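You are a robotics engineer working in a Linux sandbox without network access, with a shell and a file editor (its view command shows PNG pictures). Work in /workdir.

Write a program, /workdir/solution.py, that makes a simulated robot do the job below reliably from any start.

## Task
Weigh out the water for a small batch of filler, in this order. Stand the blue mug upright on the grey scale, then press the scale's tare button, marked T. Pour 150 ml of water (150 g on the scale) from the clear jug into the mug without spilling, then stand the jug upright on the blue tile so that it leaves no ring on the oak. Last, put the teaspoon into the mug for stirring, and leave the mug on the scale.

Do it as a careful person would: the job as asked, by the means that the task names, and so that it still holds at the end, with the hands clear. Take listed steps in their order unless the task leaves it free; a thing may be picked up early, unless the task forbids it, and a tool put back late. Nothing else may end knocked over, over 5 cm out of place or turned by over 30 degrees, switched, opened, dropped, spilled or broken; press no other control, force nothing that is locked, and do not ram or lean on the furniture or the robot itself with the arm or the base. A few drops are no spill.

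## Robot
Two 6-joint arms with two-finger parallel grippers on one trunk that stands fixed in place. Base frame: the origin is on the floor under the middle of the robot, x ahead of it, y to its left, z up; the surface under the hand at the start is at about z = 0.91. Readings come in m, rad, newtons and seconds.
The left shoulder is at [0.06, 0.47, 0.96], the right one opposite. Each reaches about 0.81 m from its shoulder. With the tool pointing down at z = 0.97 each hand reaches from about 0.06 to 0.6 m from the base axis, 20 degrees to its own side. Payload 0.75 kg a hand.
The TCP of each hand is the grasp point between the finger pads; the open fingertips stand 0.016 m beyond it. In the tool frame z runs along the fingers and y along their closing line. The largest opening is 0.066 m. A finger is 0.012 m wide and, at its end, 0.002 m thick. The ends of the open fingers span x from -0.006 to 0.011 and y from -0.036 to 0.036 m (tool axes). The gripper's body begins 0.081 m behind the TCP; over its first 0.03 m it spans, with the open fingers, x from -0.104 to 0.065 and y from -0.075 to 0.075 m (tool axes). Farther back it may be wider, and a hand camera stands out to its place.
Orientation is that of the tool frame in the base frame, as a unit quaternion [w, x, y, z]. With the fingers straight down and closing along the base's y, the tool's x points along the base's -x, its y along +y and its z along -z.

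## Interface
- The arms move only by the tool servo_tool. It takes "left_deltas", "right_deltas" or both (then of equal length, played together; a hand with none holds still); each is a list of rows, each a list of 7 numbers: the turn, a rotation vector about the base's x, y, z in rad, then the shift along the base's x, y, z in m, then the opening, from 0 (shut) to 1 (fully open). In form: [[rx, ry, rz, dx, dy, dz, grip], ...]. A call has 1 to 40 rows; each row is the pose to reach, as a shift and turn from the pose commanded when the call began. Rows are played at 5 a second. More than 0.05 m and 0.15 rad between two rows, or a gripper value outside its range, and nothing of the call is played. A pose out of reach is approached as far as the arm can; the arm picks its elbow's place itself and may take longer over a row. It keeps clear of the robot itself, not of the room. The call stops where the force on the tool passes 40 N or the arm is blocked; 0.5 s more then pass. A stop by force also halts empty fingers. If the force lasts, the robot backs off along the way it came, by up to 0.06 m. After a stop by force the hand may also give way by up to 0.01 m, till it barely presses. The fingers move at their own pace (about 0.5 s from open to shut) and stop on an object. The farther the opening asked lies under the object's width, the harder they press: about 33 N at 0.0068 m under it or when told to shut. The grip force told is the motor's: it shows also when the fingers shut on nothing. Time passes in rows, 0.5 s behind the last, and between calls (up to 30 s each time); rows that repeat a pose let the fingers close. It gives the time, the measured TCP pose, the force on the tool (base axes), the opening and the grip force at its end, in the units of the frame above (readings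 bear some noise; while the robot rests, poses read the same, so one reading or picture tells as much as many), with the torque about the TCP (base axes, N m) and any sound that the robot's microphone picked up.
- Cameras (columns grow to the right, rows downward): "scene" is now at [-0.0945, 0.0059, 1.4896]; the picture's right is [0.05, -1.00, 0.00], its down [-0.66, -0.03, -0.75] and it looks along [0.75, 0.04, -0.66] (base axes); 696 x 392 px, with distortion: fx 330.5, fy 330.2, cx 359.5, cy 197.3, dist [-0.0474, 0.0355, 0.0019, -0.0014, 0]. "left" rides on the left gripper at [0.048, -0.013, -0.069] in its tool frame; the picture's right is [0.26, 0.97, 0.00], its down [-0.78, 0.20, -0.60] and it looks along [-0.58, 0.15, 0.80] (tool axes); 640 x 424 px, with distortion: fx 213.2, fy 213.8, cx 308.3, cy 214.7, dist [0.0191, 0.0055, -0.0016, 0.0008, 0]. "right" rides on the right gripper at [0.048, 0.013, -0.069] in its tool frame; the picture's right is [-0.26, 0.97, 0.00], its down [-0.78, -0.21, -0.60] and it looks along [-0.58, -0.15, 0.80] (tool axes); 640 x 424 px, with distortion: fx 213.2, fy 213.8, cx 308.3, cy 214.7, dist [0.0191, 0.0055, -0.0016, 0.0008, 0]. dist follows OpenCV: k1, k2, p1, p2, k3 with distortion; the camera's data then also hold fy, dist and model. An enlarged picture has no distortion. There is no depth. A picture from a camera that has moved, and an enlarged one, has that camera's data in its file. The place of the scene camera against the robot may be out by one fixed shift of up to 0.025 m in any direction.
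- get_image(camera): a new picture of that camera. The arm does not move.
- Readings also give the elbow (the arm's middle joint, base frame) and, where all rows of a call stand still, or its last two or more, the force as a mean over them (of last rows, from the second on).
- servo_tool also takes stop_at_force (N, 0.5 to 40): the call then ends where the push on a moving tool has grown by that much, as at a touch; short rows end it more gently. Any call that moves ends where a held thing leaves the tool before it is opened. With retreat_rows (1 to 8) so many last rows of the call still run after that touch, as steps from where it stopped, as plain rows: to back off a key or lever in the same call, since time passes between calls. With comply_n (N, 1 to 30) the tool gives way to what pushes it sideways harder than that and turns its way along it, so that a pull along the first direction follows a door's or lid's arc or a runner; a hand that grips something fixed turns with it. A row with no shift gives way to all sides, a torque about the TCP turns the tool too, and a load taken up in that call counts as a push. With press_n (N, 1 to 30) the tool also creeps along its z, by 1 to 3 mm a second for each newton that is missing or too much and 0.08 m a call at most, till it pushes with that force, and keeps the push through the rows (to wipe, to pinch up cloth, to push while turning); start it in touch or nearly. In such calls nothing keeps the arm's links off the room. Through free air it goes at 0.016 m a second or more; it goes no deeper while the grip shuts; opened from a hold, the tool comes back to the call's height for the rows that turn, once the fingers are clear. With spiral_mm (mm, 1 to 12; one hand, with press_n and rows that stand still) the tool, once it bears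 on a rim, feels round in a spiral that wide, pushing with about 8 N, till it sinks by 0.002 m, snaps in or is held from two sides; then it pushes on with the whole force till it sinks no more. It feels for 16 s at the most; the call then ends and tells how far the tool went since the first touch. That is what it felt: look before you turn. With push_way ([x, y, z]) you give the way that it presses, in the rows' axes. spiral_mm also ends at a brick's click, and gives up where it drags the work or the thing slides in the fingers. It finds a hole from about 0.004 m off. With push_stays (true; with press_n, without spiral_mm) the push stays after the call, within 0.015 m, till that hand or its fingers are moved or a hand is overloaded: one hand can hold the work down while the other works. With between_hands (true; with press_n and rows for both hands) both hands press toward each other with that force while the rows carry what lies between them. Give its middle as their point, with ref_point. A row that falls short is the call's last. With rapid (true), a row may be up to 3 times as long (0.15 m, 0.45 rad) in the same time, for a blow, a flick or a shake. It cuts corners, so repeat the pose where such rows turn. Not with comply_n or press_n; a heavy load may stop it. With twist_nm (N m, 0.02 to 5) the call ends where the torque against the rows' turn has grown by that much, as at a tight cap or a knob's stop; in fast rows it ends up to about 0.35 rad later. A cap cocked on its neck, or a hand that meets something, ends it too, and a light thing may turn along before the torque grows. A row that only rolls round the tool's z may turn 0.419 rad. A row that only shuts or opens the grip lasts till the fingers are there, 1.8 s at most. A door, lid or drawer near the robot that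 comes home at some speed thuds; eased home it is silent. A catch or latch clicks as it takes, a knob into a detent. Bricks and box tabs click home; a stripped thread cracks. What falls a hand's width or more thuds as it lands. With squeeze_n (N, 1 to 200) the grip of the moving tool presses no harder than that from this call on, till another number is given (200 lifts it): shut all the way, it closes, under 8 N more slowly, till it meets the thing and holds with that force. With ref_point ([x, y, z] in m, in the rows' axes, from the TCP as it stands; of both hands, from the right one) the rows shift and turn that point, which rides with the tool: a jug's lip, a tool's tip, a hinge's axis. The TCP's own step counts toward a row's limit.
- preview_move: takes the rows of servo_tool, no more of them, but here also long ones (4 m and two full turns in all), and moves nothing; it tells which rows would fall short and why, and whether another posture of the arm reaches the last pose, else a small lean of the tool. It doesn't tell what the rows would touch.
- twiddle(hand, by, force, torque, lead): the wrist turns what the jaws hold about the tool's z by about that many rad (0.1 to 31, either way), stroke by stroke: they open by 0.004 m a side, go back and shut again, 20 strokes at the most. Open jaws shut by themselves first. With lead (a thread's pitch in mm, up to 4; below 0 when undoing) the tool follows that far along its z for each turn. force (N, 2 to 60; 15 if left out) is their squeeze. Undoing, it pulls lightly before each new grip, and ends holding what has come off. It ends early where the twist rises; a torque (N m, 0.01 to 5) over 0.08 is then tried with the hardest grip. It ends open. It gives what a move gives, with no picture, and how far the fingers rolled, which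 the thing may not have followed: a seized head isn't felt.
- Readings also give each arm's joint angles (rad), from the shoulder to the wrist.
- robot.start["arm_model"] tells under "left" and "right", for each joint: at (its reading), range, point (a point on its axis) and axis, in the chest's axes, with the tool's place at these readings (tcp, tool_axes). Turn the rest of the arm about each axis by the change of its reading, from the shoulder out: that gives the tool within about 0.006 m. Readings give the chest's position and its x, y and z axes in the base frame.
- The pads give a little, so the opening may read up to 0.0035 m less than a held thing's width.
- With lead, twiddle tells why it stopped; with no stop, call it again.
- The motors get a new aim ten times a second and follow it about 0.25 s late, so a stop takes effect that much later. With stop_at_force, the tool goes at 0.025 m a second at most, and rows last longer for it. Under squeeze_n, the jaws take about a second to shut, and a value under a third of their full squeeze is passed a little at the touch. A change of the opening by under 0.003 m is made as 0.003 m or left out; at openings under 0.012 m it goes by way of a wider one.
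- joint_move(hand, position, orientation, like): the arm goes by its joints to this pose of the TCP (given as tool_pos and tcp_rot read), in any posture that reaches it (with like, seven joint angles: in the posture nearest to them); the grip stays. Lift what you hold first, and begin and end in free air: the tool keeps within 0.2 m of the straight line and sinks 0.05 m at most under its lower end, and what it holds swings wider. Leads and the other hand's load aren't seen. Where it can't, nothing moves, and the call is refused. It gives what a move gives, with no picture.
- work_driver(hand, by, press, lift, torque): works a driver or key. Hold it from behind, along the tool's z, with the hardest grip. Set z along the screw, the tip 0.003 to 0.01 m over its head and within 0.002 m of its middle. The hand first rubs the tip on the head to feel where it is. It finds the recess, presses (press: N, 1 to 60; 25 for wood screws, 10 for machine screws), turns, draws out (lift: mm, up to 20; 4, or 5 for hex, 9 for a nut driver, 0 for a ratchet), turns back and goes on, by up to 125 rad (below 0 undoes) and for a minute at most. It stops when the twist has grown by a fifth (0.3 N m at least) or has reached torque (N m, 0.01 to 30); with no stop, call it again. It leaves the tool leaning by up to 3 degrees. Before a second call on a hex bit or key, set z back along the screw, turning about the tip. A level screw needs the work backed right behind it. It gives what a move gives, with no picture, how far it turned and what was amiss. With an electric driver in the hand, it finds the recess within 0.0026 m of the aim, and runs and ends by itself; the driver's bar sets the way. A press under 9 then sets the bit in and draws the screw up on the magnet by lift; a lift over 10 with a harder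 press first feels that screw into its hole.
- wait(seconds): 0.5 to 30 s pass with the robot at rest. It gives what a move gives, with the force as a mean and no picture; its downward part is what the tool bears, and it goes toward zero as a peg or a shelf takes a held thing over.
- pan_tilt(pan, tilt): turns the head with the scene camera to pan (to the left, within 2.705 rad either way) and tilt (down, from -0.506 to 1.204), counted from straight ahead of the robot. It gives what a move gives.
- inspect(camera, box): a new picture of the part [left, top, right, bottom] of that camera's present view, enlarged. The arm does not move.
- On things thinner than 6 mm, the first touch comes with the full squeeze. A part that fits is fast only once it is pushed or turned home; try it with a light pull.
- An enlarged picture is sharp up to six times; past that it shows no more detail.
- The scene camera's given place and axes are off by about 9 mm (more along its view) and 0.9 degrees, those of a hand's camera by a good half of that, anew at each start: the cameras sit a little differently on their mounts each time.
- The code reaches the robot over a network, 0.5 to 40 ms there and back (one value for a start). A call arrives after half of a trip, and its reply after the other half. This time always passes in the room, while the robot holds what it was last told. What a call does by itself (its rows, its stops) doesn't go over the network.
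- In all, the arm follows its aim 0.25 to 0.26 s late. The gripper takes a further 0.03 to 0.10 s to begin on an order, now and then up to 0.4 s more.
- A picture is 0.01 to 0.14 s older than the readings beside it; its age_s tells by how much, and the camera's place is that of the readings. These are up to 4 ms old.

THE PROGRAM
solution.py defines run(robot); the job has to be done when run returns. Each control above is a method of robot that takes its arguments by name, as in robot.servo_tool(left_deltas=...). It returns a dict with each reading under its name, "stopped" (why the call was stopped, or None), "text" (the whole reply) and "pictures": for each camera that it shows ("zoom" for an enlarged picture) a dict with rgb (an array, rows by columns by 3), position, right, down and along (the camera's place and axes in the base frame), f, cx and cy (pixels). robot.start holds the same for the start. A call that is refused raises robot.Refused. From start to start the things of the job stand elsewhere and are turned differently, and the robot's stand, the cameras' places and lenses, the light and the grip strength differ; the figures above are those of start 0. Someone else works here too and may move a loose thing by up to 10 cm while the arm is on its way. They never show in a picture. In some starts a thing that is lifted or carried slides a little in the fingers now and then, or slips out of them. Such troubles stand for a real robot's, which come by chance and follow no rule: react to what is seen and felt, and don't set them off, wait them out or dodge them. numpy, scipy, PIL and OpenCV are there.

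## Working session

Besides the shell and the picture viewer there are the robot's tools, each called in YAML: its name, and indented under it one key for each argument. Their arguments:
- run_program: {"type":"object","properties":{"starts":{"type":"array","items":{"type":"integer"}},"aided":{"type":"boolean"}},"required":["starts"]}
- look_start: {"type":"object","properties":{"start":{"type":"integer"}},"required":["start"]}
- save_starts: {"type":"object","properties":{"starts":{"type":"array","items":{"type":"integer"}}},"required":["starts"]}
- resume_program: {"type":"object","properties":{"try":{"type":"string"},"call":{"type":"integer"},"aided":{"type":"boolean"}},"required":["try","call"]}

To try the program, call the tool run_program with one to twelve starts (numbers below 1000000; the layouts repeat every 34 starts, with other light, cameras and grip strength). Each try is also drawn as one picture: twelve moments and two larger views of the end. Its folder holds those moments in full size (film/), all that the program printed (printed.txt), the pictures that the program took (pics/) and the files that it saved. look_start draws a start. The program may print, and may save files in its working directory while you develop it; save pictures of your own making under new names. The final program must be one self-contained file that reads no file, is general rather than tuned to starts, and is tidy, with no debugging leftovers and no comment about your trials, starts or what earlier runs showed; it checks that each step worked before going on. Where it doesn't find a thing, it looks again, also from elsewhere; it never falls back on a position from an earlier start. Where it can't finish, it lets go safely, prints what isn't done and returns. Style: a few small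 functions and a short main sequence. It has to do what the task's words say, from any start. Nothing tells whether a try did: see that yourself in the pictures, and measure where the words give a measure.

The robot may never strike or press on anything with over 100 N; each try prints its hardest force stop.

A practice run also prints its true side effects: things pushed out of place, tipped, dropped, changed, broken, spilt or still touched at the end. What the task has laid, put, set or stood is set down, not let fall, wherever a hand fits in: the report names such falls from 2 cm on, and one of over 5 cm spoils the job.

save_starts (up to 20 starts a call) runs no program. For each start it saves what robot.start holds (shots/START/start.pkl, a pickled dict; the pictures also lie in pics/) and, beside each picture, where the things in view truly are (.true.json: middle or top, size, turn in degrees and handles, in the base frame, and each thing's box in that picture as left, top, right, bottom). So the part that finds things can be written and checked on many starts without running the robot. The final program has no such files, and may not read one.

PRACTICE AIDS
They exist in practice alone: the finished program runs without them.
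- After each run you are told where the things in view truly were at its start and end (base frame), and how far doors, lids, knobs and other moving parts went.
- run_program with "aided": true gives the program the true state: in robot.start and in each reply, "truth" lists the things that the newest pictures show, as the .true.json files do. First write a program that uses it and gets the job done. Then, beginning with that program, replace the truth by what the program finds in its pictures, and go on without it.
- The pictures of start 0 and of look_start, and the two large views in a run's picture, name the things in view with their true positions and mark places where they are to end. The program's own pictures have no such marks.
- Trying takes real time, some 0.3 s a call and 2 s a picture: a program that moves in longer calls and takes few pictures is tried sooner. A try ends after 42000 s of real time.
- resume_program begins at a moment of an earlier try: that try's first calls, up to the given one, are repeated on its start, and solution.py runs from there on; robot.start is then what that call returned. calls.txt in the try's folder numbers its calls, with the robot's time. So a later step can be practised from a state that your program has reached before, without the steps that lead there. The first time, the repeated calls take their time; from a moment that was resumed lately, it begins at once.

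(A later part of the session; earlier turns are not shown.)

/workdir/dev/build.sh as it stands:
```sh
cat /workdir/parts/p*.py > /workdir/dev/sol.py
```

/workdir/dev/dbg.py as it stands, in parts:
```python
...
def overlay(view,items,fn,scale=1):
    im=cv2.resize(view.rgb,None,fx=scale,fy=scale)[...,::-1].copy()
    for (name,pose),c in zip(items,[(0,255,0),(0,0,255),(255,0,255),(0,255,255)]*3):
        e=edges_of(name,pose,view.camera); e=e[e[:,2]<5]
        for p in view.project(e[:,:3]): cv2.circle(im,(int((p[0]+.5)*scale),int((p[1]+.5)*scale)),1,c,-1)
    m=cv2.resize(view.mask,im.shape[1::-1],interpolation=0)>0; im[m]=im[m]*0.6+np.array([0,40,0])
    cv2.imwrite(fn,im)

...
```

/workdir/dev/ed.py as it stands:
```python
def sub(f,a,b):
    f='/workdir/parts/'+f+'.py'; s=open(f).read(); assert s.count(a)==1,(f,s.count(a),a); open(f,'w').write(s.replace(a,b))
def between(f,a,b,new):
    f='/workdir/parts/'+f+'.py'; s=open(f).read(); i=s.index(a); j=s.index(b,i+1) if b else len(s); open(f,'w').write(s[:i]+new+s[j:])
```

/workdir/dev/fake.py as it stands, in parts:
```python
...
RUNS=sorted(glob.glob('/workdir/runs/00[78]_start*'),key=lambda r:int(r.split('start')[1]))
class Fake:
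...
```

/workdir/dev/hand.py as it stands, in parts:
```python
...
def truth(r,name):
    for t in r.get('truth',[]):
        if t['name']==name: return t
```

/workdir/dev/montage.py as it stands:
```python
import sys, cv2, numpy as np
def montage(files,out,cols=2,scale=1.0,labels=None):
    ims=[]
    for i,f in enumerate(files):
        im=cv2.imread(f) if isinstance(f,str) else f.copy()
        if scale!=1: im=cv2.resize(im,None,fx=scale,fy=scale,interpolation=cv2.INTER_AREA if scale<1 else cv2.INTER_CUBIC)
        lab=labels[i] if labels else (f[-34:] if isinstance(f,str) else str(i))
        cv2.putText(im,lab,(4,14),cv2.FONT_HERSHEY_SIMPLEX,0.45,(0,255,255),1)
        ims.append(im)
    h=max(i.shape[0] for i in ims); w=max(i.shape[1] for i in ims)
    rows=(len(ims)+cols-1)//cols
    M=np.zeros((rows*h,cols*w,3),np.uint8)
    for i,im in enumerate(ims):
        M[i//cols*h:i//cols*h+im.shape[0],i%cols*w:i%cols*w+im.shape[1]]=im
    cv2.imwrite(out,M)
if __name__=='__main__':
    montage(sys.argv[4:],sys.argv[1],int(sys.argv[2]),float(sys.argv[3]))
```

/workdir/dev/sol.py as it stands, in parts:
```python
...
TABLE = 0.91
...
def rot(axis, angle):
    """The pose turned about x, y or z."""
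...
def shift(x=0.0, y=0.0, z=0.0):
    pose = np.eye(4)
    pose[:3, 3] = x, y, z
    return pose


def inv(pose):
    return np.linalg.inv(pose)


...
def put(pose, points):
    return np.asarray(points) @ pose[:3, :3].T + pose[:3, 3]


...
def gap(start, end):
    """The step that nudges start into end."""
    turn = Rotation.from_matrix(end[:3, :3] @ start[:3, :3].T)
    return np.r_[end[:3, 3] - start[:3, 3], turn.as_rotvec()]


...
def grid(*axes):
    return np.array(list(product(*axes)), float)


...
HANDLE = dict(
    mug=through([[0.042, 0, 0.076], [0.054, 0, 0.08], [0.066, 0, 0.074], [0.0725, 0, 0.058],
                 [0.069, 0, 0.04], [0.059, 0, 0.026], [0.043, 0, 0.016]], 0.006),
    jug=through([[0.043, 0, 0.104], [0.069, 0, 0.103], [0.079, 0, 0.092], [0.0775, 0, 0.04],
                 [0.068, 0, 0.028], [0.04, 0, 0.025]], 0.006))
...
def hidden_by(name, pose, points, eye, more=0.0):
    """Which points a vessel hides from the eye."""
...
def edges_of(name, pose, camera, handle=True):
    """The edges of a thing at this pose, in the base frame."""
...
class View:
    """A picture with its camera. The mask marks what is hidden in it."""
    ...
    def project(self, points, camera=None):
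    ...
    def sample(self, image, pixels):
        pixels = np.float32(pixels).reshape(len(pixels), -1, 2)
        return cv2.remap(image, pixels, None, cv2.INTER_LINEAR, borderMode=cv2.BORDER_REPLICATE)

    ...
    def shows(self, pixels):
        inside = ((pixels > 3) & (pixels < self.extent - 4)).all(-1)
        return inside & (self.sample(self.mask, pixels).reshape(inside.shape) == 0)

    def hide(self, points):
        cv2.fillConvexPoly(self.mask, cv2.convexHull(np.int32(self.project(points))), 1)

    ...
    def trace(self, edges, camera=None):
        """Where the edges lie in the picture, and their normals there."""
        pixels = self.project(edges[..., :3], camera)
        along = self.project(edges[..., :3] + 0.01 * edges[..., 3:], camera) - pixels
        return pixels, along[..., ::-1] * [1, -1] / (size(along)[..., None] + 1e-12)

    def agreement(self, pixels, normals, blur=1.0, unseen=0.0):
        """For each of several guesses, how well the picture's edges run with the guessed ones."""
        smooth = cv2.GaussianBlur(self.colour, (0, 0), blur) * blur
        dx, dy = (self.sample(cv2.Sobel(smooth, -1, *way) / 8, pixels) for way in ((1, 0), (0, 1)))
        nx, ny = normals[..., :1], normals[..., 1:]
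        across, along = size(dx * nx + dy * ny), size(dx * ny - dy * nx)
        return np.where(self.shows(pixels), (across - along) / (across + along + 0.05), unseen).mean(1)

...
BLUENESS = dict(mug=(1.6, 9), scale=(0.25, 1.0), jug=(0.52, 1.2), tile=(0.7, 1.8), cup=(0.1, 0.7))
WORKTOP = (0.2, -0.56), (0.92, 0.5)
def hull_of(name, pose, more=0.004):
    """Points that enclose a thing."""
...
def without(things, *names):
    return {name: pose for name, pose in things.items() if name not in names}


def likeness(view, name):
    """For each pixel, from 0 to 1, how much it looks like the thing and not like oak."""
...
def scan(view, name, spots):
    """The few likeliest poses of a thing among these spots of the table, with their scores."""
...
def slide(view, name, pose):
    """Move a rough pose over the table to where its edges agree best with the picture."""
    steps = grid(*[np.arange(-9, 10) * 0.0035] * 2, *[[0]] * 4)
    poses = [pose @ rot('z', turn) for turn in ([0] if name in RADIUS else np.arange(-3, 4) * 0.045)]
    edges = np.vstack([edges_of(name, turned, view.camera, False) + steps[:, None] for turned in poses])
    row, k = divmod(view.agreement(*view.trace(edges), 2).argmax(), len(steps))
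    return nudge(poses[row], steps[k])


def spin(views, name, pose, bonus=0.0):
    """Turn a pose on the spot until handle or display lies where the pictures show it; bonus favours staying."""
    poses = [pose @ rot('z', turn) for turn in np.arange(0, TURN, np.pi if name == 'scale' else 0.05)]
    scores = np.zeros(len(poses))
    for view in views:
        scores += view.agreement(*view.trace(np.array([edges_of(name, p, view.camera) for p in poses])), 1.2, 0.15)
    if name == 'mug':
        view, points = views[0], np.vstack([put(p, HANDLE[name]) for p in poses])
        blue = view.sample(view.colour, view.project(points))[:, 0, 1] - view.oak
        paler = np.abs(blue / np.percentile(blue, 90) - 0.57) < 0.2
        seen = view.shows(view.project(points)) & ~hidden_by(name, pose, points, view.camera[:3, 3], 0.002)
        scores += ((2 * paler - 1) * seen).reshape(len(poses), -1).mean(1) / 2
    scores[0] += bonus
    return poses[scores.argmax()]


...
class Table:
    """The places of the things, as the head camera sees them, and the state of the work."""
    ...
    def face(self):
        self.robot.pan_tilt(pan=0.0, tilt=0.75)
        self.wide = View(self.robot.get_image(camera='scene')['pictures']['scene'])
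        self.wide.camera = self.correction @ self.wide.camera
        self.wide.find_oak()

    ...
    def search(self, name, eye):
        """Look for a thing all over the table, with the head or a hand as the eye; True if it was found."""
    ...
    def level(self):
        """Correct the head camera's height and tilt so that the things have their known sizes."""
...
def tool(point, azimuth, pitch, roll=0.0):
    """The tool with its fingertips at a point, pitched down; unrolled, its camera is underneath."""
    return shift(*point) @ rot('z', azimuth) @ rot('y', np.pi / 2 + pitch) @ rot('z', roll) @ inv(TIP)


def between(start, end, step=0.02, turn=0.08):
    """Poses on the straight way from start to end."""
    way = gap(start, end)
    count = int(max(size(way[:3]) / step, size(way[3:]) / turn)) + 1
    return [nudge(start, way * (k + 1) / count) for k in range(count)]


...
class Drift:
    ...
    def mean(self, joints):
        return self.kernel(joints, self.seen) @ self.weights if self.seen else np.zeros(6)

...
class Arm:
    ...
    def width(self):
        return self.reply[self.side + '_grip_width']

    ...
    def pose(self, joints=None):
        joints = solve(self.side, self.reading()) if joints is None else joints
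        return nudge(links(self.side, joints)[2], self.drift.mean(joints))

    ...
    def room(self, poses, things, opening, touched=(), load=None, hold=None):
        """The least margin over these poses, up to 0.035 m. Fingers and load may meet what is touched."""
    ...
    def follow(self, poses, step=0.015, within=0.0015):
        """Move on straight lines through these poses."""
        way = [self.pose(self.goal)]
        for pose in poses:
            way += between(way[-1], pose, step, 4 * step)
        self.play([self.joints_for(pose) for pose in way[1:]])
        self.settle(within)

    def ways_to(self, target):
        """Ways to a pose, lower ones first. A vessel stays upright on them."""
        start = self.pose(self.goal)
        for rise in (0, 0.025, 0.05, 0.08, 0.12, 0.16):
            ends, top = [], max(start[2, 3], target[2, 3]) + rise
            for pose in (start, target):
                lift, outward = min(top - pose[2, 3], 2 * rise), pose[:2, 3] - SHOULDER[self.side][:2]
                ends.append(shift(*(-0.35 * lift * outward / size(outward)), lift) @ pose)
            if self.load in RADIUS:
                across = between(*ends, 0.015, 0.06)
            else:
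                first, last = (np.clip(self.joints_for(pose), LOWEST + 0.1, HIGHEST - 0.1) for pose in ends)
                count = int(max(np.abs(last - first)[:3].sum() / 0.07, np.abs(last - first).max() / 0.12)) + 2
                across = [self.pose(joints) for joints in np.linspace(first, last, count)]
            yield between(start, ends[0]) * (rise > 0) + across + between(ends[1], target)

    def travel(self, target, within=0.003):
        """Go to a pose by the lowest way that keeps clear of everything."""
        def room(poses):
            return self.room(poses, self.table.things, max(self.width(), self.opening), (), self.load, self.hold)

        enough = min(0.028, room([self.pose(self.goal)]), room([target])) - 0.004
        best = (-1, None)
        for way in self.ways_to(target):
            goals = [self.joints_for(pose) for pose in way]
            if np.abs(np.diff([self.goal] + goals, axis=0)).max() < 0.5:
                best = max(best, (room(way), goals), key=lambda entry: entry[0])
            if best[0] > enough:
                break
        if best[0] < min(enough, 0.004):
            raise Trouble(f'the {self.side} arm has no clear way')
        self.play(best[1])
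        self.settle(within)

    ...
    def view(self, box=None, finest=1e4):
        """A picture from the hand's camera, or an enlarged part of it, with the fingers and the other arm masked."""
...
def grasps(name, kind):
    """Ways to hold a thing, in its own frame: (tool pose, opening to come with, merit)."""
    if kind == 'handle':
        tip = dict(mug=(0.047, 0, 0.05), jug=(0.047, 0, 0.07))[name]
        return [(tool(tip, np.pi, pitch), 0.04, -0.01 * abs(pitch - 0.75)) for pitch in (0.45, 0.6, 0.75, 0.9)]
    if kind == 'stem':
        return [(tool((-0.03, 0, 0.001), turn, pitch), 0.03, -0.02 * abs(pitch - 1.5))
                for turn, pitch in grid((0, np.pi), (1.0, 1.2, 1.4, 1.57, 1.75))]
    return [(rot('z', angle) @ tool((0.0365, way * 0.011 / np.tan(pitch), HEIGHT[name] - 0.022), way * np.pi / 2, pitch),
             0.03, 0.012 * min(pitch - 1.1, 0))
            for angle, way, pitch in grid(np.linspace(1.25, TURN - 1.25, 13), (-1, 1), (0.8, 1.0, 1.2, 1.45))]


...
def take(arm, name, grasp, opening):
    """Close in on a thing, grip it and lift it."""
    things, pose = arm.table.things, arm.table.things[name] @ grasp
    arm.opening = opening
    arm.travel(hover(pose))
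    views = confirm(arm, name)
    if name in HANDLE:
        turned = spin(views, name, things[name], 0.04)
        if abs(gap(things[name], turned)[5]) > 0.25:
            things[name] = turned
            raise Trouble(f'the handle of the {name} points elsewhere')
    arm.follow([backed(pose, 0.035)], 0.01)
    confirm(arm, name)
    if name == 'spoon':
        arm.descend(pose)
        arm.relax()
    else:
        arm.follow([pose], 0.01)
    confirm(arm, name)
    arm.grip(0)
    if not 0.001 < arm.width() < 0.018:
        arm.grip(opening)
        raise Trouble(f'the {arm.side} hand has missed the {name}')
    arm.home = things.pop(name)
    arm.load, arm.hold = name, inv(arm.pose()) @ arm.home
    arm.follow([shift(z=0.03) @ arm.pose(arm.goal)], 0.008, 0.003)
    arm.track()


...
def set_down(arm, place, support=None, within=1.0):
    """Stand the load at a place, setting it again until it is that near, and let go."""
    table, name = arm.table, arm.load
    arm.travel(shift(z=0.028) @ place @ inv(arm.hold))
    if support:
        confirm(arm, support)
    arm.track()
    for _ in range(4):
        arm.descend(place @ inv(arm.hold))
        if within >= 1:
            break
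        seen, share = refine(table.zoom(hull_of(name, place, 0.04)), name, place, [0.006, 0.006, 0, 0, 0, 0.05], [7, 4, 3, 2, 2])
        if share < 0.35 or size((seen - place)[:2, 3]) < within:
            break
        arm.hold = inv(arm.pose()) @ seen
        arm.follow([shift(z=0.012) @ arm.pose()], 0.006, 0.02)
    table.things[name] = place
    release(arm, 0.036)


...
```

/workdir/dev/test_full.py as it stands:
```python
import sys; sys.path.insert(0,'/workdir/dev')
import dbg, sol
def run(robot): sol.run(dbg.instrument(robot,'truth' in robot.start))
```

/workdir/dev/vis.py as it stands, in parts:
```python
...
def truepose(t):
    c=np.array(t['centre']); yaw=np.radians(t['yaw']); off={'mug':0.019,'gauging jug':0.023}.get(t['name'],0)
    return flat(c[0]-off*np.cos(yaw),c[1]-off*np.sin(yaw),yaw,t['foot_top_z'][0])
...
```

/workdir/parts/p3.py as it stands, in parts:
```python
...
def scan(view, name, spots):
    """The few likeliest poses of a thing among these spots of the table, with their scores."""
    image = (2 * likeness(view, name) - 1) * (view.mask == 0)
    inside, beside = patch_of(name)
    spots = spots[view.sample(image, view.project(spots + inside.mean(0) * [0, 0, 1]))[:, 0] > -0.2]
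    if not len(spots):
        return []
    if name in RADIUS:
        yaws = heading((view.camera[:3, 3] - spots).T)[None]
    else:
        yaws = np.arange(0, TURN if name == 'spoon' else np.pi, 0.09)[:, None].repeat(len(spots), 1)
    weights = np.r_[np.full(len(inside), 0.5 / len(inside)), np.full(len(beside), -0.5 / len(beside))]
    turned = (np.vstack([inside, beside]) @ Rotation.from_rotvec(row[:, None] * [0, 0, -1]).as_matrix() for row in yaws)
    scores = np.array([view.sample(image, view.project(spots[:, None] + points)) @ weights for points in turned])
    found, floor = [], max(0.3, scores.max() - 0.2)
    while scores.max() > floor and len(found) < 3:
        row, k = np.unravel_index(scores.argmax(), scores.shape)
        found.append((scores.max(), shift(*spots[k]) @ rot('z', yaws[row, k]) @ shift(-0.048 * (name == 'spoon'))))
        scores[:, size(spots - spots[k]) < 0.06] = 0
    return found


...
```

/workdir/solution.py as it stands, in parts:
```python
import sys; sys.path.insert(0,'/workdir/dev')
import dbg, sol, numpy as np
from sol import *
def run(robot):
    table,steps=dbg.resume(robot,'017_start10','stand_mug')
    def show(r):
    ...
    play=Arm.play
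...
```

```bash
cd /workdir; cat > /tmp/e.py <<'E'
import sys; sys.path.insert(0,'dev')
from ed import *
between('p3',"    for view in views:\n        scores += view.agreement","    scores[0] += bonus","""    for view in views:
        scores += view.agreement(*view.trace(np.array([edges_of(name, p, view.camera) for p in poses])), 1.2, 0.15)
        if name == 'mug':
            points = np.vstack([put(p, HANDLE[name]) for p in poses])
            pixels = view.project(points)
            blue = (view.sample(view.colour, pixels)[:, 0, 1] - view.oak) * view.shows(pixels)
            paler = np.abs(blue / max(np.percentile(blue, 90), BLUENESS[name][0]) - 0.57) < 0.2
            seen = view.shows(pixels) & ~hidden_by(name, pose, points, view.camera[:3, 3], 0.002)
            scores += ((2 * paler - 1) * seen).reshape(len(poses), -1).mean(1) / 2 * view.shows(pixels).mean()
""")
sub('p6',"return [(tool(tip, np.pi, pitch), 0.04, -0.01 * abs(pitch - 0.75))","return [(tool(tip, np.pi, pitch), 0.04, -0.02 - 0.01 * abs(pitch - 0.75))")
sub('p5',"for rise in (0, 0.025, 0.05, 0.08, 0.12, 0.16):","for rise in (0, 0.004, 0.025, 0.05, 0.08, 0.12, 0.16):")
sub('p5',"min(top - pose[2, 3], 2 * rise), pose","min(top - pose[2, 3], 0.02 * (rise > 0) + 2 * rise), pose")
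sub('p5',"""        def room(poses):
            return self.room(poses, self.table.things, max(self.width(), self.opening), (), self.load, self.hold)
""","""        def room(poses):
            hold = self.hold @ shift(z=0.01)
            return self.room(poses, self.table.things, max(self.width(), self.opening), (), self.load, hold)
""")
sub('p5','"""Go to a pose by the lowest way that keeps clear of everything."""','"""Go to a pose by the lowest way that keeps clear of everything; a load needs less room below."""')
sub('p7',"arm.follow([shift(z=0.03) @ arm.pose(arm.goal)], 0.008, 0.003)","arm.follow([shift(z=0.022) @ arm.pose(arm.goal)], 0.008, 0.003)")
sub('p7',"arm.travel(shift(z=0.028) @ place @ inv(arm.hold))","arm.travel(shift(z=0.02) @ place @ inv(arm.hold))")
E
python /tmp/e.py; sh dev/build.sh; cat > dev/t11.py <<'E'
import sys; sys.path.insert(0,'/workdir/dev')
from fake import *
from sol import *
import sol
from vis import truepose
import time, pickle
N={'mug':'mug','scale':'batch scale','jug':'gauging jug','tile':'navy wall tile','spoon':'teaspoon'}
def align(things,truth):
    A=np.array([things[n][:2,3] for n in('mug','scale','jug','tile')]); B=np.array([truth[n][:2,3] for n in('mug','scale','jug','tile')])
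    a,b=A-A.mean(0),B-B.mean(0); th=np.arctan2((a[:,0]*b[:,1]-a[:,1]*b[:,0]).sum(),(a*b).sum())
    return shift(*B.mean(0))@rot('z',th)@shift(*-A.mean(0))
L=[]
loc=sol.locate
def locate(v,n,*a):
    r=loc(v,n,*a); L.append(r[1]); return r
sol.locate=locate
def one(run):
    F=Fake(run); t=Table(F); t.face(); t0=time.time(); s=''; sh={}
    for name in('scale','mug','jug','tile','cup','spoon'):
        L.clear(); ok=t.search(name,t); sh[name]=' '.join('%.2f'%e for e in L)
        if not ok: print(F.name,'NOT FOUND',name,sh[name])
        if name in('scale','tile'): t.level()
    tr={n:truepose(F.truth[N[n]]) for n in N}; A=align(t.things,tr)
    for n in t.things:
        s+=' %s[%s]'%(n[:2],sh[n])
        if n in N:
            g=gap(tr[n],A@t.things[n]); y=np.degrees(g[5]); y=(y+90)%180-90 if n=='tile' else y; s+='(%.0f %.0f %.0f)'%(1000*g[0],1000*g[1],y)
        else: s+='(%.0f %.0f)'%tuple(1000*(inv(t.things['scale'])@t.things[n])[:2,3])
    print(F.name,s,'%.1f'%(time.time()-t0),flush=True)
if __name__=='__main__':
    from multiprocessing import Pool
    Pool(2).map(one,RUNS,1)
E
OMP_NUM_THREADS=1 python dev/t11.py
```

```text
0  sc[0.84](1 -1 0) mu[0.61](-0 -3 -0) ju[0.47 0.16](-1 2 2) ti[0.98](0 1 -0) cu[0.85 0.06](-129 -167) sp[0.86](1 -2 -0) 1.5
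1  sc[0.68](-1 0 0) mu[0.58](1 -3 1) ju[0.60](1 1 -1) ti[0.71](-1 2 0) cu[0.81](118 175) sp[0.74 0.36 0.07](-0 -0 1) 1.7
2  sc[0.89](-1 -0 0) mu[0.68](-0 -2 1) ju[0.65 0.16](-0 2 1) ti[1.00](1 1 -0) cu[0.26 0.88](-170 132) sp[0.54](-7 -2 5) 1.6
4 NOT FOUND tile 0.31 0.23
6  sc[0.76](0 -0 0) mu[0.76](-1 -0 164) ju[0.60](-1 -0 3) ti[0.61](2 1 -1) cu[0.81 0.25](101 198) sp[0.72 0.33](0 -1 -1) 1.4
5  sc[0.75](-2 -0 1) mu[0.67](-1 -3 -3) ju[0.56 0.16](2 -1 -1) ti[0.75](1 4 0) cu[0.85 0.28](101 197) sp[0.75 0.46 0.30](-1 -3 1) 1.8
8  sc[0.82](0 -1 -0) mu[0.69](1 -1 0) ju[0.53 0.11 0.15](-3 1 -1) ti[0.90](2 0 -0) cu[0.38 0.84](101 198) sp[0.63 0.17](-4 1 -5) 1.8
9  sc[0.71](-1 -1 0) mu[0.64](0 -2 11) ju[0.57](-0 0 0) ti[1.00](2 2 1) cu[0.82 0.25](-144 106) sp[0.84](-1 -4 1) 1.5
10  sc[0.63](-1 -2 1) mu[0.61](1 -4 -0) ju[0.57 0.22](1 4 -0) ti[0.68](-1 1 -0) cu[0.81 0.25](72 174) sp[0.84 0.35 0.30](2 -2 0) 1.7
11  sc[0.78](0 -0 -0) mu[0.67](-0 -2 -1) ju[0.48 0.28](-1 2 2) ti[0.93](1 1 1) cu[0.87 0.24](-183 -167) sp[0.75 0.35 0.28](1 -3 1) 1.8
12  sc[0.68](-0 -1 -0) mu[0.64](-0 -2 -1) ju[0.62](-2 1 2) ti[0.65](3 1 -0) cu[0.87 0.19](-176 -94) sp[0.81 0.25 0.30](-0 -3 1) 1.7
13  sc[0.60](-2 -0 -1) mu[0.69](1 -1 -1) ju[0.64](-0 1 -0) ti[0.78](1 1 -0) cu[0.90 0.25](173 -129) sp[0.79 0.11](-2 -2 0) 1.7
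14  sc[0.61](1 0 -0) mu[0.52](-1 -2 0) ju[0.47](-2 -0 0) ti[0.82](2 2 -1) cu[0.24 0.87](191 -104) sp[0.68 0.40](0 -1 1) 1.6
15  sc[0.76](-1 0 -0) mu[0.65](0 -0 1) ju[0.62](-3 -0 1) ti[0.82](4 0 1) cu[0.88 0.22](204 -131) sp[0.60 0.18 0.19](-1 -0 0) 1.6
16  sc[0.81](-1 -0 0) mu[0.67](1 -3 51) ju[0.53](1 3 1) ti[0.71 0.52](-1 1 -1) cu[0.85 0.28](143 186) sp[0.77 0.25 0.14](-1 -4 -1) 1.5
17  sc[0.79](-1 -0 0) mu[0.67](1 -2 -0) ju[0.54](-2 0 0) ti[0.75](2 2 1) cu[0.13 0.84](101 199) sp[0.70 0.32 0.26](-2 -1 1) 1.9
18  sc[0.73](-0 -1 -1) mu[0.52](0 -1 1) ju[0.57](-1 1 0) ti[0.82](1 1 -0) cu[0.85 0.28](221 -49) sp[0.79 0.37 0.35](-1 -1 0) 1.8
19  sc[0.64](-1 -0 1) mu[0.57](0 -0 1) ju[0.54](0 -0 48) ti[0.60](1 1 0) cu[0.87 0.21](84 217) sp[0.72](0 -4 0) 1.5
37  sc[0.71](-1 -0 0) mu[0.67](-0 -3 -0) ju[0.53](-0 1 1) ti[0.58](1 2 0) cu[0.85 0.32](101 199) sp[0.53 0.37](-1 -1 0) 1.6
41  sc[0.79](-1 -0 0) mu[0.80](1 -3 1) ju[0.57](0 3 1) ti[0.81](-0 1 -0) cu[0.35 0.84](81 189) sp[0.58](-3 -0 -4) 1.5multiprocessing.pool.RemoteTraceback: 
"""
Traceback (most recent call last):
  File "/workdir/dev/t11.py", line 23, in one
    tr={n:truepose(F.truth[N[n]]) for n in N}; A=align(t.things,tr)
                                                 ~~~~~^^^^^^^^^^^^^
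  File "/workdir/dev/t11.py", line 9, in align
    A=np.array([things[n][:2,3] for n in('mug','scale','jug','tile')]); B=np.array([truth[n][:2,3] for n in('mug','scale','jug','tile')])
                ~~~~~~^^^
KeyError: 'tile'
"""

The above exception was the direct cause of the following exception:

Traceback (most recent call last):
  File "/workdir/dev/t11.py", line 32, in <module>
    Pool(2).map(one,RUNS,1)
    ~~~~~~~~~~~^^^^^^^^^^^^
KeyError: 'tile'
```

```bash
cd /workdir; ls runs/017_start10/pics | grep png | head -24 | tr '\n' ' '; python dev/montage.py dev/m1.png 2 0.9 runs/017_start10/pics/01[5-8]_zoom.png; python - <<'E'
import pickle,cv2
D=pickle.load(open('/workdir/runs/007_start4/data.pkl','rb'))
cv2.imwrite('/workdir/dev/m2.png',cv2.resize(D['scene']['rgb'][...,::-1],None,fx=1.6,fy=1.6))
E
```

```text
000_left.png 000_right.png 000_scene.png 005_scene.png 006_zoom.png 007_zoom.png 008_zoom.png 009_zoom.png 010_zoom.png 011_zoom.png 012_zoom.png 013_zoom.png 014_zoom.png 015_zoom.png 016_zoom.png 017_zoom.png 018_zoom.png 019_zoom.png 020_zoom.png 023_left.png 025_left.png 030_right.png 032_right.png 035_scene.png 
```

View /workdir/dev/m1.png

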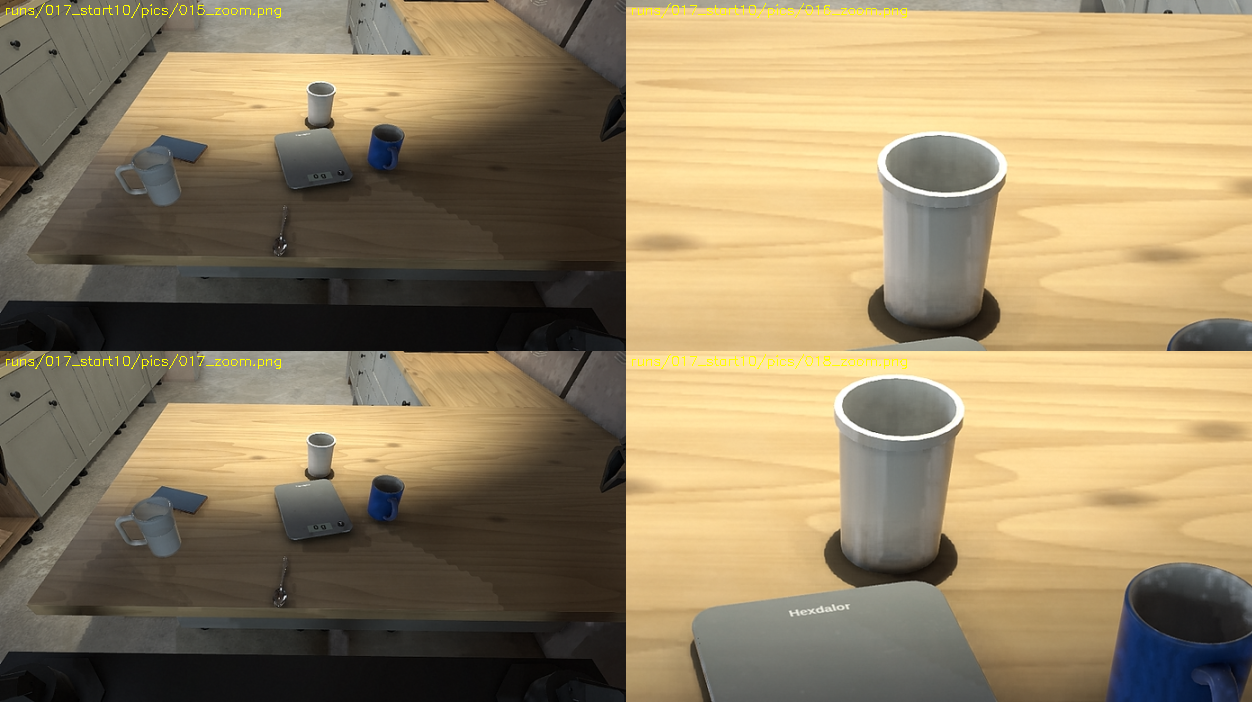

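View /workdir/dev/m2.png

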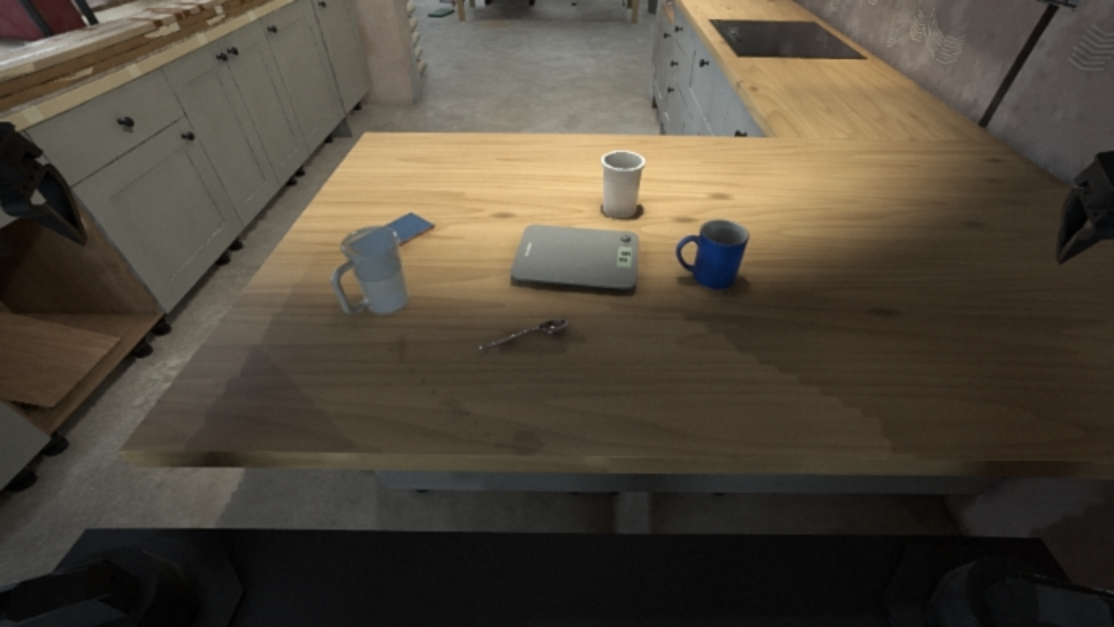

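```bash
cd /workdir; cat runs/017_start10/pics/015_zoom.json; cat >> dev/dbg.py <<'E'
def picture(path):
    import json
    d=json.load(open(path.replace('.png','.json'))); d=d.get('camera',d) if isinstance(d.get('camera'),dict) else d
    d['rgb']=cv2.imread(path)[...,::-1].copy()
    for k in('position','right','down','along','dist'):
        if k in d: d[k]=np.array(d[k])
    return d
E
cat > dev/t29.py <<'E'
import sys; sys.path.insert(0,'/workdir/dev')
import dbg, pickle
from sol import *
from montage import montage
table=pickle.load(open('runs/017_start10/ck_stand_mug.pkl','rb'))[0]
def V(n):
    v=View(dbg.picture('runs/017_start10/pics/%03d_zoom.png'%n),950); v.camera=table.correction@v.camera; v.oak=table.wide.oak; return v
o=V(15); z=V(16)
for n,p in without(table.things,'spoon').items(): o.hide(hull_of(n,p))
spots=grid(*[np.arange(*s,0.008) for s in zip(*WORKTOP)],[TABLE])
r=scan(o,'cup',spots); print([(round(s,2),p[:2,3]*1000) for s,p in r])
p,sh=locate(z,'cup',r[0][1]); print(p[:2,3]*1000,sh)
dbg.overlay(z,[('cup',r[0][1]),('cup',p)],'/tmp/a.png'); cv2.imwrite('/tmp/b.png',255*likeness(o,'cup'))
montage(['/tmp/a.png','/tmp/b.png'],'dev/m1.png')
E
python dev/t29.py
```

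```text
{"position": [-0.0967, 0.0001, 1.4859], "right": [0.0005, -1.0, 0.0], "down": [-0.6835, -0.0004, -0.73], "along": [0.73, 0.0004, -0.6835], "f": 356.2, "cx": 329.5, "cy": 188.8, "age_s": 0.022}[(np.float64(0.81), array([808., -72.]))]
[765.7 -70.3] 0.5441176470588235[ WARN:0@0.274] global loadsave.cpp:1063 imwrite_ Unsupported depth image for selected encoder is fallbacked to CV_8U.
```

View /workdir/dev/m1.png

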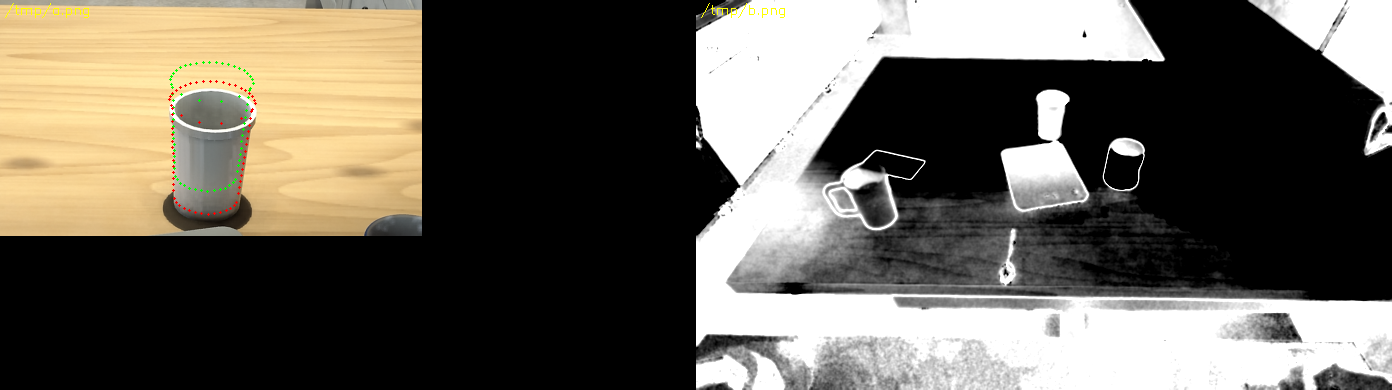

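```bash
cd /workdir; cat > /tmp/e.py <<'E'
import sys; sys.path.insert(0,'dev')
from ed import *
sub('p3',"steps = grid(*[np.arange(-9, 10) * 0.0035] * 2, *[[0]] * 4)","steps = grid(np.arange(-18, 19), np.arange(-9, 10), *[[0]] * 4) * 0.0035")
E
python /tmp/e.py; sh dev/build.sh; python dev/t29.py 2>/dev/null; cat > dev/t30.py <<'E'
import sys; sys.path.insert(0,'/workdir/dev')
from fake import *
import dbg, sol
from sol import *
from montage import montage
F=Fake('/workdir/runs/007_start4'); t=Table(F); t.face(); ims=[]
for name in('scale','mug','jug'):
    t.search(name,t)
    if name=='scale': t.level()
loc=sol.locate
def locate(v,n,p,*a):
    r=loc(v,n,p,*a); f='/tmp/o%d.png'%len(ims); dbg.overlay(v,[(n,p),(n,slide(v,n,p)),(n,r[0])],f,1.5); ims.append(f); print(r[1]); return r
sol.locate=locate
t.search('tile',t); montage(ims,'dev/m1.png')
E
python dev/t30.py
```

```text
[(np.float64(0.81), array([808., -72.]))]
[751.6 -70.1] 0.7794117647058824
0.4
0.23333333333333334
```

View /workdir/dev/m1.png

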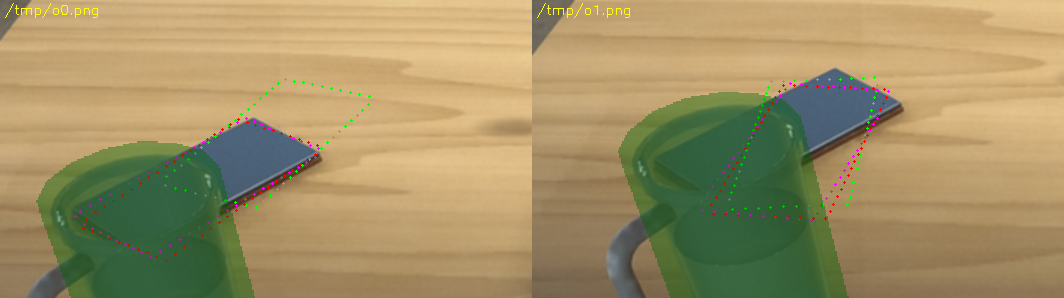

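```bash
cd /workdir; cat > /tmp/e.py <<'E'
import sys; sys.path.insert(0,'dev')
from ed import *
sub('p3',"""    scores = np.array([view.sample(image, view.project(spots[:, None] + points)) @ weights for points in turned])
""","""    votes = (view.sample(image, view.project(spots[:, None] + points)) * weights for points in turned)
    scores = np.array([(vote + (name == 'tile') * 1.5 * np.minimum(vote, 0)).sum(1) for vote in votes])
""")
sub('p3',"max(0.3, scores.max() - 0.2)","max(0.2, scores.max() - 0.2)")
E
python /tmp/e.py; sh dev/build.sh; python dev/t30.py; OMP_NUM_THREADS=1 python dev/t11.py
```

```text
0.8461538461538461
0.43859649122807015
0.45614035087719296
0  sc[0.84](1 -1 0) mu[0.61](-0 -3 -0) ju[0.47 0.16](-1 2 2) ti[0.98](0 1 -0) cu[0.85 0.82](-129 -167) sp[0.86](1 -2 -0) 1.9
1  sc[0.68](-1 0 0) mu[0.58](1 -3 1) ju[0.60](1 1 -1) ti[0.71](-1 2 0) cu[0.81](118 175) sp[0.74 0.34 0.08](-0 -0 1) 2.1
2  sc[0.89](-1 -0 0) mu[0.68](-0 -2 1) ju[0.65 0.16](-0 2 1) ti[1.00](1 1 -0) cu[0.88 0.88](-170 132) sp[0.54](-7 -2 5) 1.9
4  sc[0.61](-0 -2 -1) mu[0.54](0 -2 0) ju[0.59 0.23](-1 2 2) ti[0.85 0.44 0.46](1 2 -0) cu[0.84 0.85](194 -67) sp[0.58 0.42 0.31](-2 0 -0) 2.1
6  sc[0.76](0 -0 0) mu[0.76](-1 -0 164) ju[0.60](-1 -0 3) ti[0.61](2 1 -1) cu[0.81 0.81](101 198) sp[0.72 0.33](0 -1 -1) 1.7
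5  sc[0.75](-2 -0 1) mu[0.67](-1 -3 -3) ju[0.56 0.16](2 -1 -1) ti[0.75](1 4 0) cu[0.85 0.85](101 197) sp[0.75 0.21 0.17](-1 -3 1) 2.0
9  sc[0.71](-1 -1 0) mu[0.64](0 -2 11) ju[0.57](-0 0 0) ti[1.00](2 2 1) cu[0.82 0.82](-144 106) sp[0.84](-1 -4 1) 1.8
8  sc[0.82](0 -1 -0) mu[0.69](1 -1 0) ju[0.53 0.11 0.15](-3 1 -1) ti[0.90](2 0 -0) cu[0.84 0.84](101 198) sp[0.63 0.17](-4 1 -5) 2.1
10  sc[0.63](-1 -2 1) mu[0.61](1 -4 -0) ju[0.57 0.51](1 4 -0) ti[0.68](-1 1 -0) cu[0.81 0.51](72 174) sp[0.84 0.51 0.30](2 -2 0) 2.0
11  sc[0.78](0 -0 -0) mu[0.67](-0 -2 -1) ju[0.48 0.48](-1 2 2) ti[0.93](1 1 1) cu[0.87 0.84](-183 -167) sp[0.75 0.12 0.26](1 -3 1) 2.3
12  sc[0.68](-0 -1 -0) mu[0.64](-0 -2 -1) ju[0.62](-2 1 2) ti[0.65](3 1 -0) cu[0.87 0.88](-176 -94) sp[0.81 0.25 0.30](-0 -3 1) 2.1
13  sc[0.60](-2 -0 -1) mu[0.69](1 -1 -1) ju[0.64](-0 1 -0) ti[0.78 0.29 0.18](1 1 -0) cu[0.90 0.86](173 -129) sp[0.79 0.29](-2 -2 0) 2.3
14  sc[0.61](1 0 -0) mu[0.52](-1 -2 0) ju[0.47](-2 -0 0) ti[0.82](2 2 -1) cu[0.84 0.87](191 -104) sp[0.68 0.49](0 -1 1) 1.8
15  sc[0.76](-1 0 -0) mu[0.65](0 -0 1) ju[0.62](-3 -0 1) ti[0.82](4 0 1) cu[0.88 0.85](204 -131) sp[0.60 0.18 0.28](-1 -0 0) 1.9
16  sc[0.81](-1 -0 0) mu[0.67](1 -3 51) ju[0.53](1 3 1) ti[0.71 0.44 0.51](-1 1 -1) cu[0.85 0.84](143 186) sp[0.77 0.25 0.11](-1 -4 -1) 2.0
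17  sc[0.79](-1 -0 0) mu[0.67](1 -2 -0) ju[0.54](-2 0 0) ti[0.75](2 2 1) cu[0.84 0.84](101 199) sp[0.70 0.41 0.25](-2 -1 1) 2.0
18  sc[0.73](-0 -1 -1) mu[0.52](0 -1 1) ju[0.57](-1 1 0) ti[0.82](1 1 -0) cu[0.85 0.87](221 -49) sp[0.79 0.37 0.25](-1 -1 0) 2.2
19  sc[0.64](-1 -0 1) mu[0.57](0 -0 1) ju[0.54](0 -0 48) ti[0.60](1 1 0) cu[0.87 0.87](84 217) sp[0.72 0.20 0.32](0 -4 0) 1.9
37  sc[0.71](-1 -0 0) mu[0.67](-0 -3 -0) ju[0.53](-0 1 1) ti[0.58](1 2 0) cu[0.85 0.85](101 199) sp[0.53 0.37](-1 -1 0) 1.9
41  sc[0.79](-1 -0 0) mu[0.80](1 -3 1) ju[0.57](0 3 1) ti[0.81](-0 1 -0) cu[0.85 0.84](81 189) sp[0.58](-3 -0 -4) 1.7
```

```bash
cd /workdir; cp dev/test_full.py solution.py
```

```text
(no output)
```

run_program:
  starts: [10,0,3]
  aided: true

```text
start 10: the program ran to its end; ended at 319 s after 328 calls; force stops 0; side effects: none; picture: runs/022_start10/film.png
truly, at the start (base frame, m): mug middle [0.521, -0.221, 0.957], turned -173.0 degrees; batch scale middle [0.542, -0.028, 0.919], turned -77.0 degrees; batch scale tare button middle [0.471, -0.101, 0.929], slid to -0.0 (shut 0.0, open 0.002); gauging jug middle [0.4, 0.346, 0.97], turned 105.0 degrees; navy wall tile middle [0.577, 0.346, 0.914], turned 73.0 degrees; teaspoon middle [0.306, 0.04, 0.917], turned 175.0 degrees
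truly, at the end (base frame, m): mug middle [0.543, -0.008, 0.975], turned 118.0 degrees; batch scale middle [0.542, -0.028, 0.919], turned -77.0 degrees; batch scale tare button middle [0.471, -0.101, 0.929], slid to -0.0 (shut 0.0, open 0.002); gauging jug middle [0.557, 0.343, 0.978], turned -169.0 degrees; navy wall tile middle [0.577, 0.346, 0.914], turned 73.0 degrees; teaspoon middle [0.564, -0.005, 1.0], turned -109.0 degrees
truly, parts that move: batch scale tare button slides from 0 (shut) to 2 (open) mm: -0 at the start, -0 to 2 on the way, -0 at the end
Trying to put the teaspoon into the mug: the spoon is no longer where it was.
Done, with 149 g of water in the mug.

start 0: the program ran to its end; ended at 345 s after 319 calls; force stops 0; side effects: none; picture: runs/022_start0/film.png
truly, at the start (base frame, m): mug middle [0.447, -0.3, 0.957], turned 163.0 degrees; batch scale middle [0.541, -0.045, 0.919], turned 100.0 degrees; batch scale tare button middle [0.616, 0.024, 0.929], slid to -0.0 (shut 0.0, open 0.002); gauging jug middle [0.391, 0.188, 0.97], turned -172.0 degrees; navy wall tile middle [0.629, 0.229, 0.914], turned 17.0 degrees; teaspoon middle [0.321, -0.019, 0.917], turned 156.0 degrees
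truly, at the end (base frame, m): mug middle [0.51, -0.041, 0.975], turned 159.0 degrees; batch scale middle [0.541, -0.045, 0.919], turned 100.0 degrees; batch scale tare button middle [0.616, 0.024, 0.929], slid to -0.0 (shut 0.0, open 0.002); gauging jug middle [0.603, 0.242, 0.978], turned 146.0 degrees; navy wall tile middle [0.629, 0.229, 0.914], turned 17.0 degrees; teaspoon middle [0.546, -0.039, 0.998], turned -155.0 degrees
truly, parts that move: batch scale tare button slides from 0 (shut) to 2 (open) mm: -0 at the start, -0 to 2 on the way, -0 at the end
Done, with 150 g of water in the mug.

start 3: the program ran to its end; ended at 345 s after 408 calls; force stops 0; side effects: teaspoon on the floor; teaspoon was dropped, not set down; picture: runs/022_start3/film.png
truly, at the start (base frame, m): mug middle [0.486, -0.212, 0.957], turned -142.0 degrees; batch scale middle [0.58, 0.006, 0.919], turned -90.0 degrees; batch scale tare button middle [0.494, -0.049, 0.929], slid to -0.0 (shut 0.0, open 0.002); gauging jug middle [0.425, 0.194, 0.97], turned -123.0 degrees; navy wall tile middle [0.682, 0.252, 0.914], turned -96.0 degrees; teaspoon middle [0.344, -0.086, 0.917], turned -54.0 degrees
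truly, at the end (base frame, m): mug middle [0.566, -0.02, 0.975], turned -134.0 degrees; batch scale middle [0.58, 0.006, 0.919], turned -90.0 degrees; batch scale tare button middle [0.494, -0.049, 0.929], slid to -0.0 (shut 0.0, open 0.002); gauging jug middle [0.656, 0.269, 0.978], turned 133.0 degrees; navy wall tile middle [0.682, 0.252, 0.914], turned -96.0 degrees
truly, parts that move: batch scale tare button slides from 0 (shut) to 2 (open) mm: -0 at the start, -0 to 2 on the way, -0 at the end
Trying to put the teaspoon into the mug: the spoon has slipped out of the right hand.
Trying to put the teaspoon into the mug: there is no way to take the spoon.
Trying to put the teaspoon into the mug: there is no way to take the spoon.
Trying to put the teaspoon into the mug: there is no way to take the spoon.
Trying to put the teaspoon into the mug: there is no way to take the spoon.
Not done: put the teaspoon into the mug
```

```bash
cd /workdir; awk '/STEP put the tea/{f=1} f' runs/022_start3/log.txt | cut -c1-220 | head -90
```

```text
   == STEP put the teaspoon into the mug
   CHECKPOINT add_spoon 323
   >> weigh
324 inspect scene
   -- read_display 0.94 149
325 inspect scene
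   -- match mug 0.6
   -- update mug True (571 -34 928 y-136 t0)
326 inspect scene
   -- match spoon 0.47
   -- update spoon True (332 -106 910 y-56 t0)
   >> take spoon
327 servo_tool t299.7 r n40 p[ 342.8  -82.5 1058. ] F[-14.  -20.8 -11.3] w30.0
328 servo_tool t301.1 r n4 p[ 317.3  -50.6 1037.3] F[-11.8 -24.2 -10.8] w30.0
329 servo_tool t301.8 r n1 p[ 316.6  -52.1 1024.5] F[14.2 26.   8. ] w30.0
330 servo_tool t302.6 r n1 p[ 315.5  -53.9 1032. ] F[14.  25.5  9. ] w30.0
331 inspect scene
332 get_image right
   -- register  n93 [  1.6  -2.8  -0.1   5.9 -11.    8.2]
   -- match spoon 0.53
   -- match spoon 0.74
333 servo_tool t305.4 r n8 p[322.1 -65.9 963.4] F[12.  20.9  2.7] w30.0
334 servo_tool t306.2 r n1 p[326.7 -63.7 969.1] F[-11.6 -18.6  -5.7] w30.0
335 servo_tool t306.9 r n1 p[326.  -65.4 962.5] F[1.5 4.  4.9] w30.0
336 inspect scene
337 get_image right
   -- register  n52 [-0.6 -1.7  1.4 30.7  3.8 -0. ]
   -- match spoon None
   -- match spoon 0.74
338 servo_tool t308.9 r n4 p[326.7 -66.1 942.6] F[ 7.1 12.5  3.3] w30.0
339 servo_tool t309.7 r n1 p[327.8 -66.5 934.9] F[1.4 4.2 6.4] w30.0
340 servo_tool t310.4 r n1 p[327.2 -67.6 930.3] F[2.  4.3 5.4] w30.0
341 servo_tool t311.1 r n1 p[327.6 -67.1 927.6] F[ 3.2  7.8 11.5] w30.0
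342 servo_tool t311.9 r n1 p[327.7 -67.  927.6] F[ 3.6  6.8 15. ] w30.8
   -- descend [ 1.3 -0.1 -1.1  4.  -1.6 -1.2]
343 inspect scene
344 get_image right
   -- register  n48 [ 2.9 -5.  -1.3  8.6 16.2  3.1]
   -- match spoon None
   -- match spoon 0.77
345 servo_tool t313.7 r n1 p[327.2 -67.2 927.6] F[ -6.3 -10.1  -0.2] w6.8
346 servo_tool t314.9 r n3 p[328.2 -66.7 942.8] F[-1.4 -1.7 -8.7] w6.8
347 servo_tool t315.6 r n1 p[328.4 -67.6 949.1] F[-1.4 -0.6 -9. ] w6.8
348 get_image right
   -- register  n8 [ 0.6  1.1  2.8  3.9 11.4 -5.6]
349 inspect scene
   -- register ['spoon'] n21 [  1.7  -0.   -0.3 -86.5 108.5   3.8]
350 get_image scene
   -- track False (333 -107 932 y-56 t0) ERR [-1.8 -1.8 -1.3] yaw -54 tilt 1
351 servo_tool t318.6 r n23 p[ 317.3  -80.4 1021.6] F[2.6 3.  1.2] w0.0 STOP stopped in row 6 (right hand): the held thing left the tool; the commanded pose is now the measured one [('left_grip_force', 0.0), ('right_grip
   >> recover
352 servo_tool t320.0 l n3 p[ 282.8  537.6 1191. ] F[-1.6 -0.1 -1.1] w36.1
   >> release
353 servo_tool t321.2 r n1 p[ 316.6  -80.2 1024.2] F[ 6.8 12.2  1. ] w30.0
354 servo_tool t323.3 r n8 p[ 312.7  -79.1 1110.4] F[-12.4 -21.2 -15. ] w30.0
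355 servo_tool t331.9 r n40 p[ 330.7 -481.8 1206.8] F[ 9.3  1.1 12.4] w30.0
356 servo_tool t333.0 r n3 p[ 318.2 -494.3 1207.8] F[ 9.1 -1.4 10.7] w30.0
357 inspect scene
   -- match scale 0.7
   -- update scale True (571 -20 910 y-91 t0)
358 inspect scene
   -- match tile 0.91
   -- update tile True (681 225 910 y82 t0)
359 inspect scene
   -- match cup 0.83
   -- update cup True (766 -124 910 y172 t0)
360 inspect scene
   -- match mug 0.59
   -- update mug True (571 -34 928 y-136 t0)
361 inspect scene
   -- match jug 0.66
   -- update jug True (673 227 918 y133 t0)
   >> weigh
362 inspect scene
   -- read_display 0.95 149
363 inspect scene
   -- match mug 0.58
   -- update mug True (571 -34 928 y-136 t0)
364 inspect scene
365 inspect scene
366 inspect scene
367 inspect scene
   -- search spoon (673 307 910 y-157 t0)
   >> recover
368 servo_tool t335.5 l n3 p[ 283.4  537.7 1191.5] F[-3.8 -3.2 -9.4] w36.1
369 servo_tool t336.6 r n3 p[ 317.2 -495.7 1206.4] F[ 2.5 -2.  -2.5] w30.0
370 inspect scene
   -- match scale 0.71
   -- update scale True (571 -20 910 y-91 t0)
371 inspect scene
```

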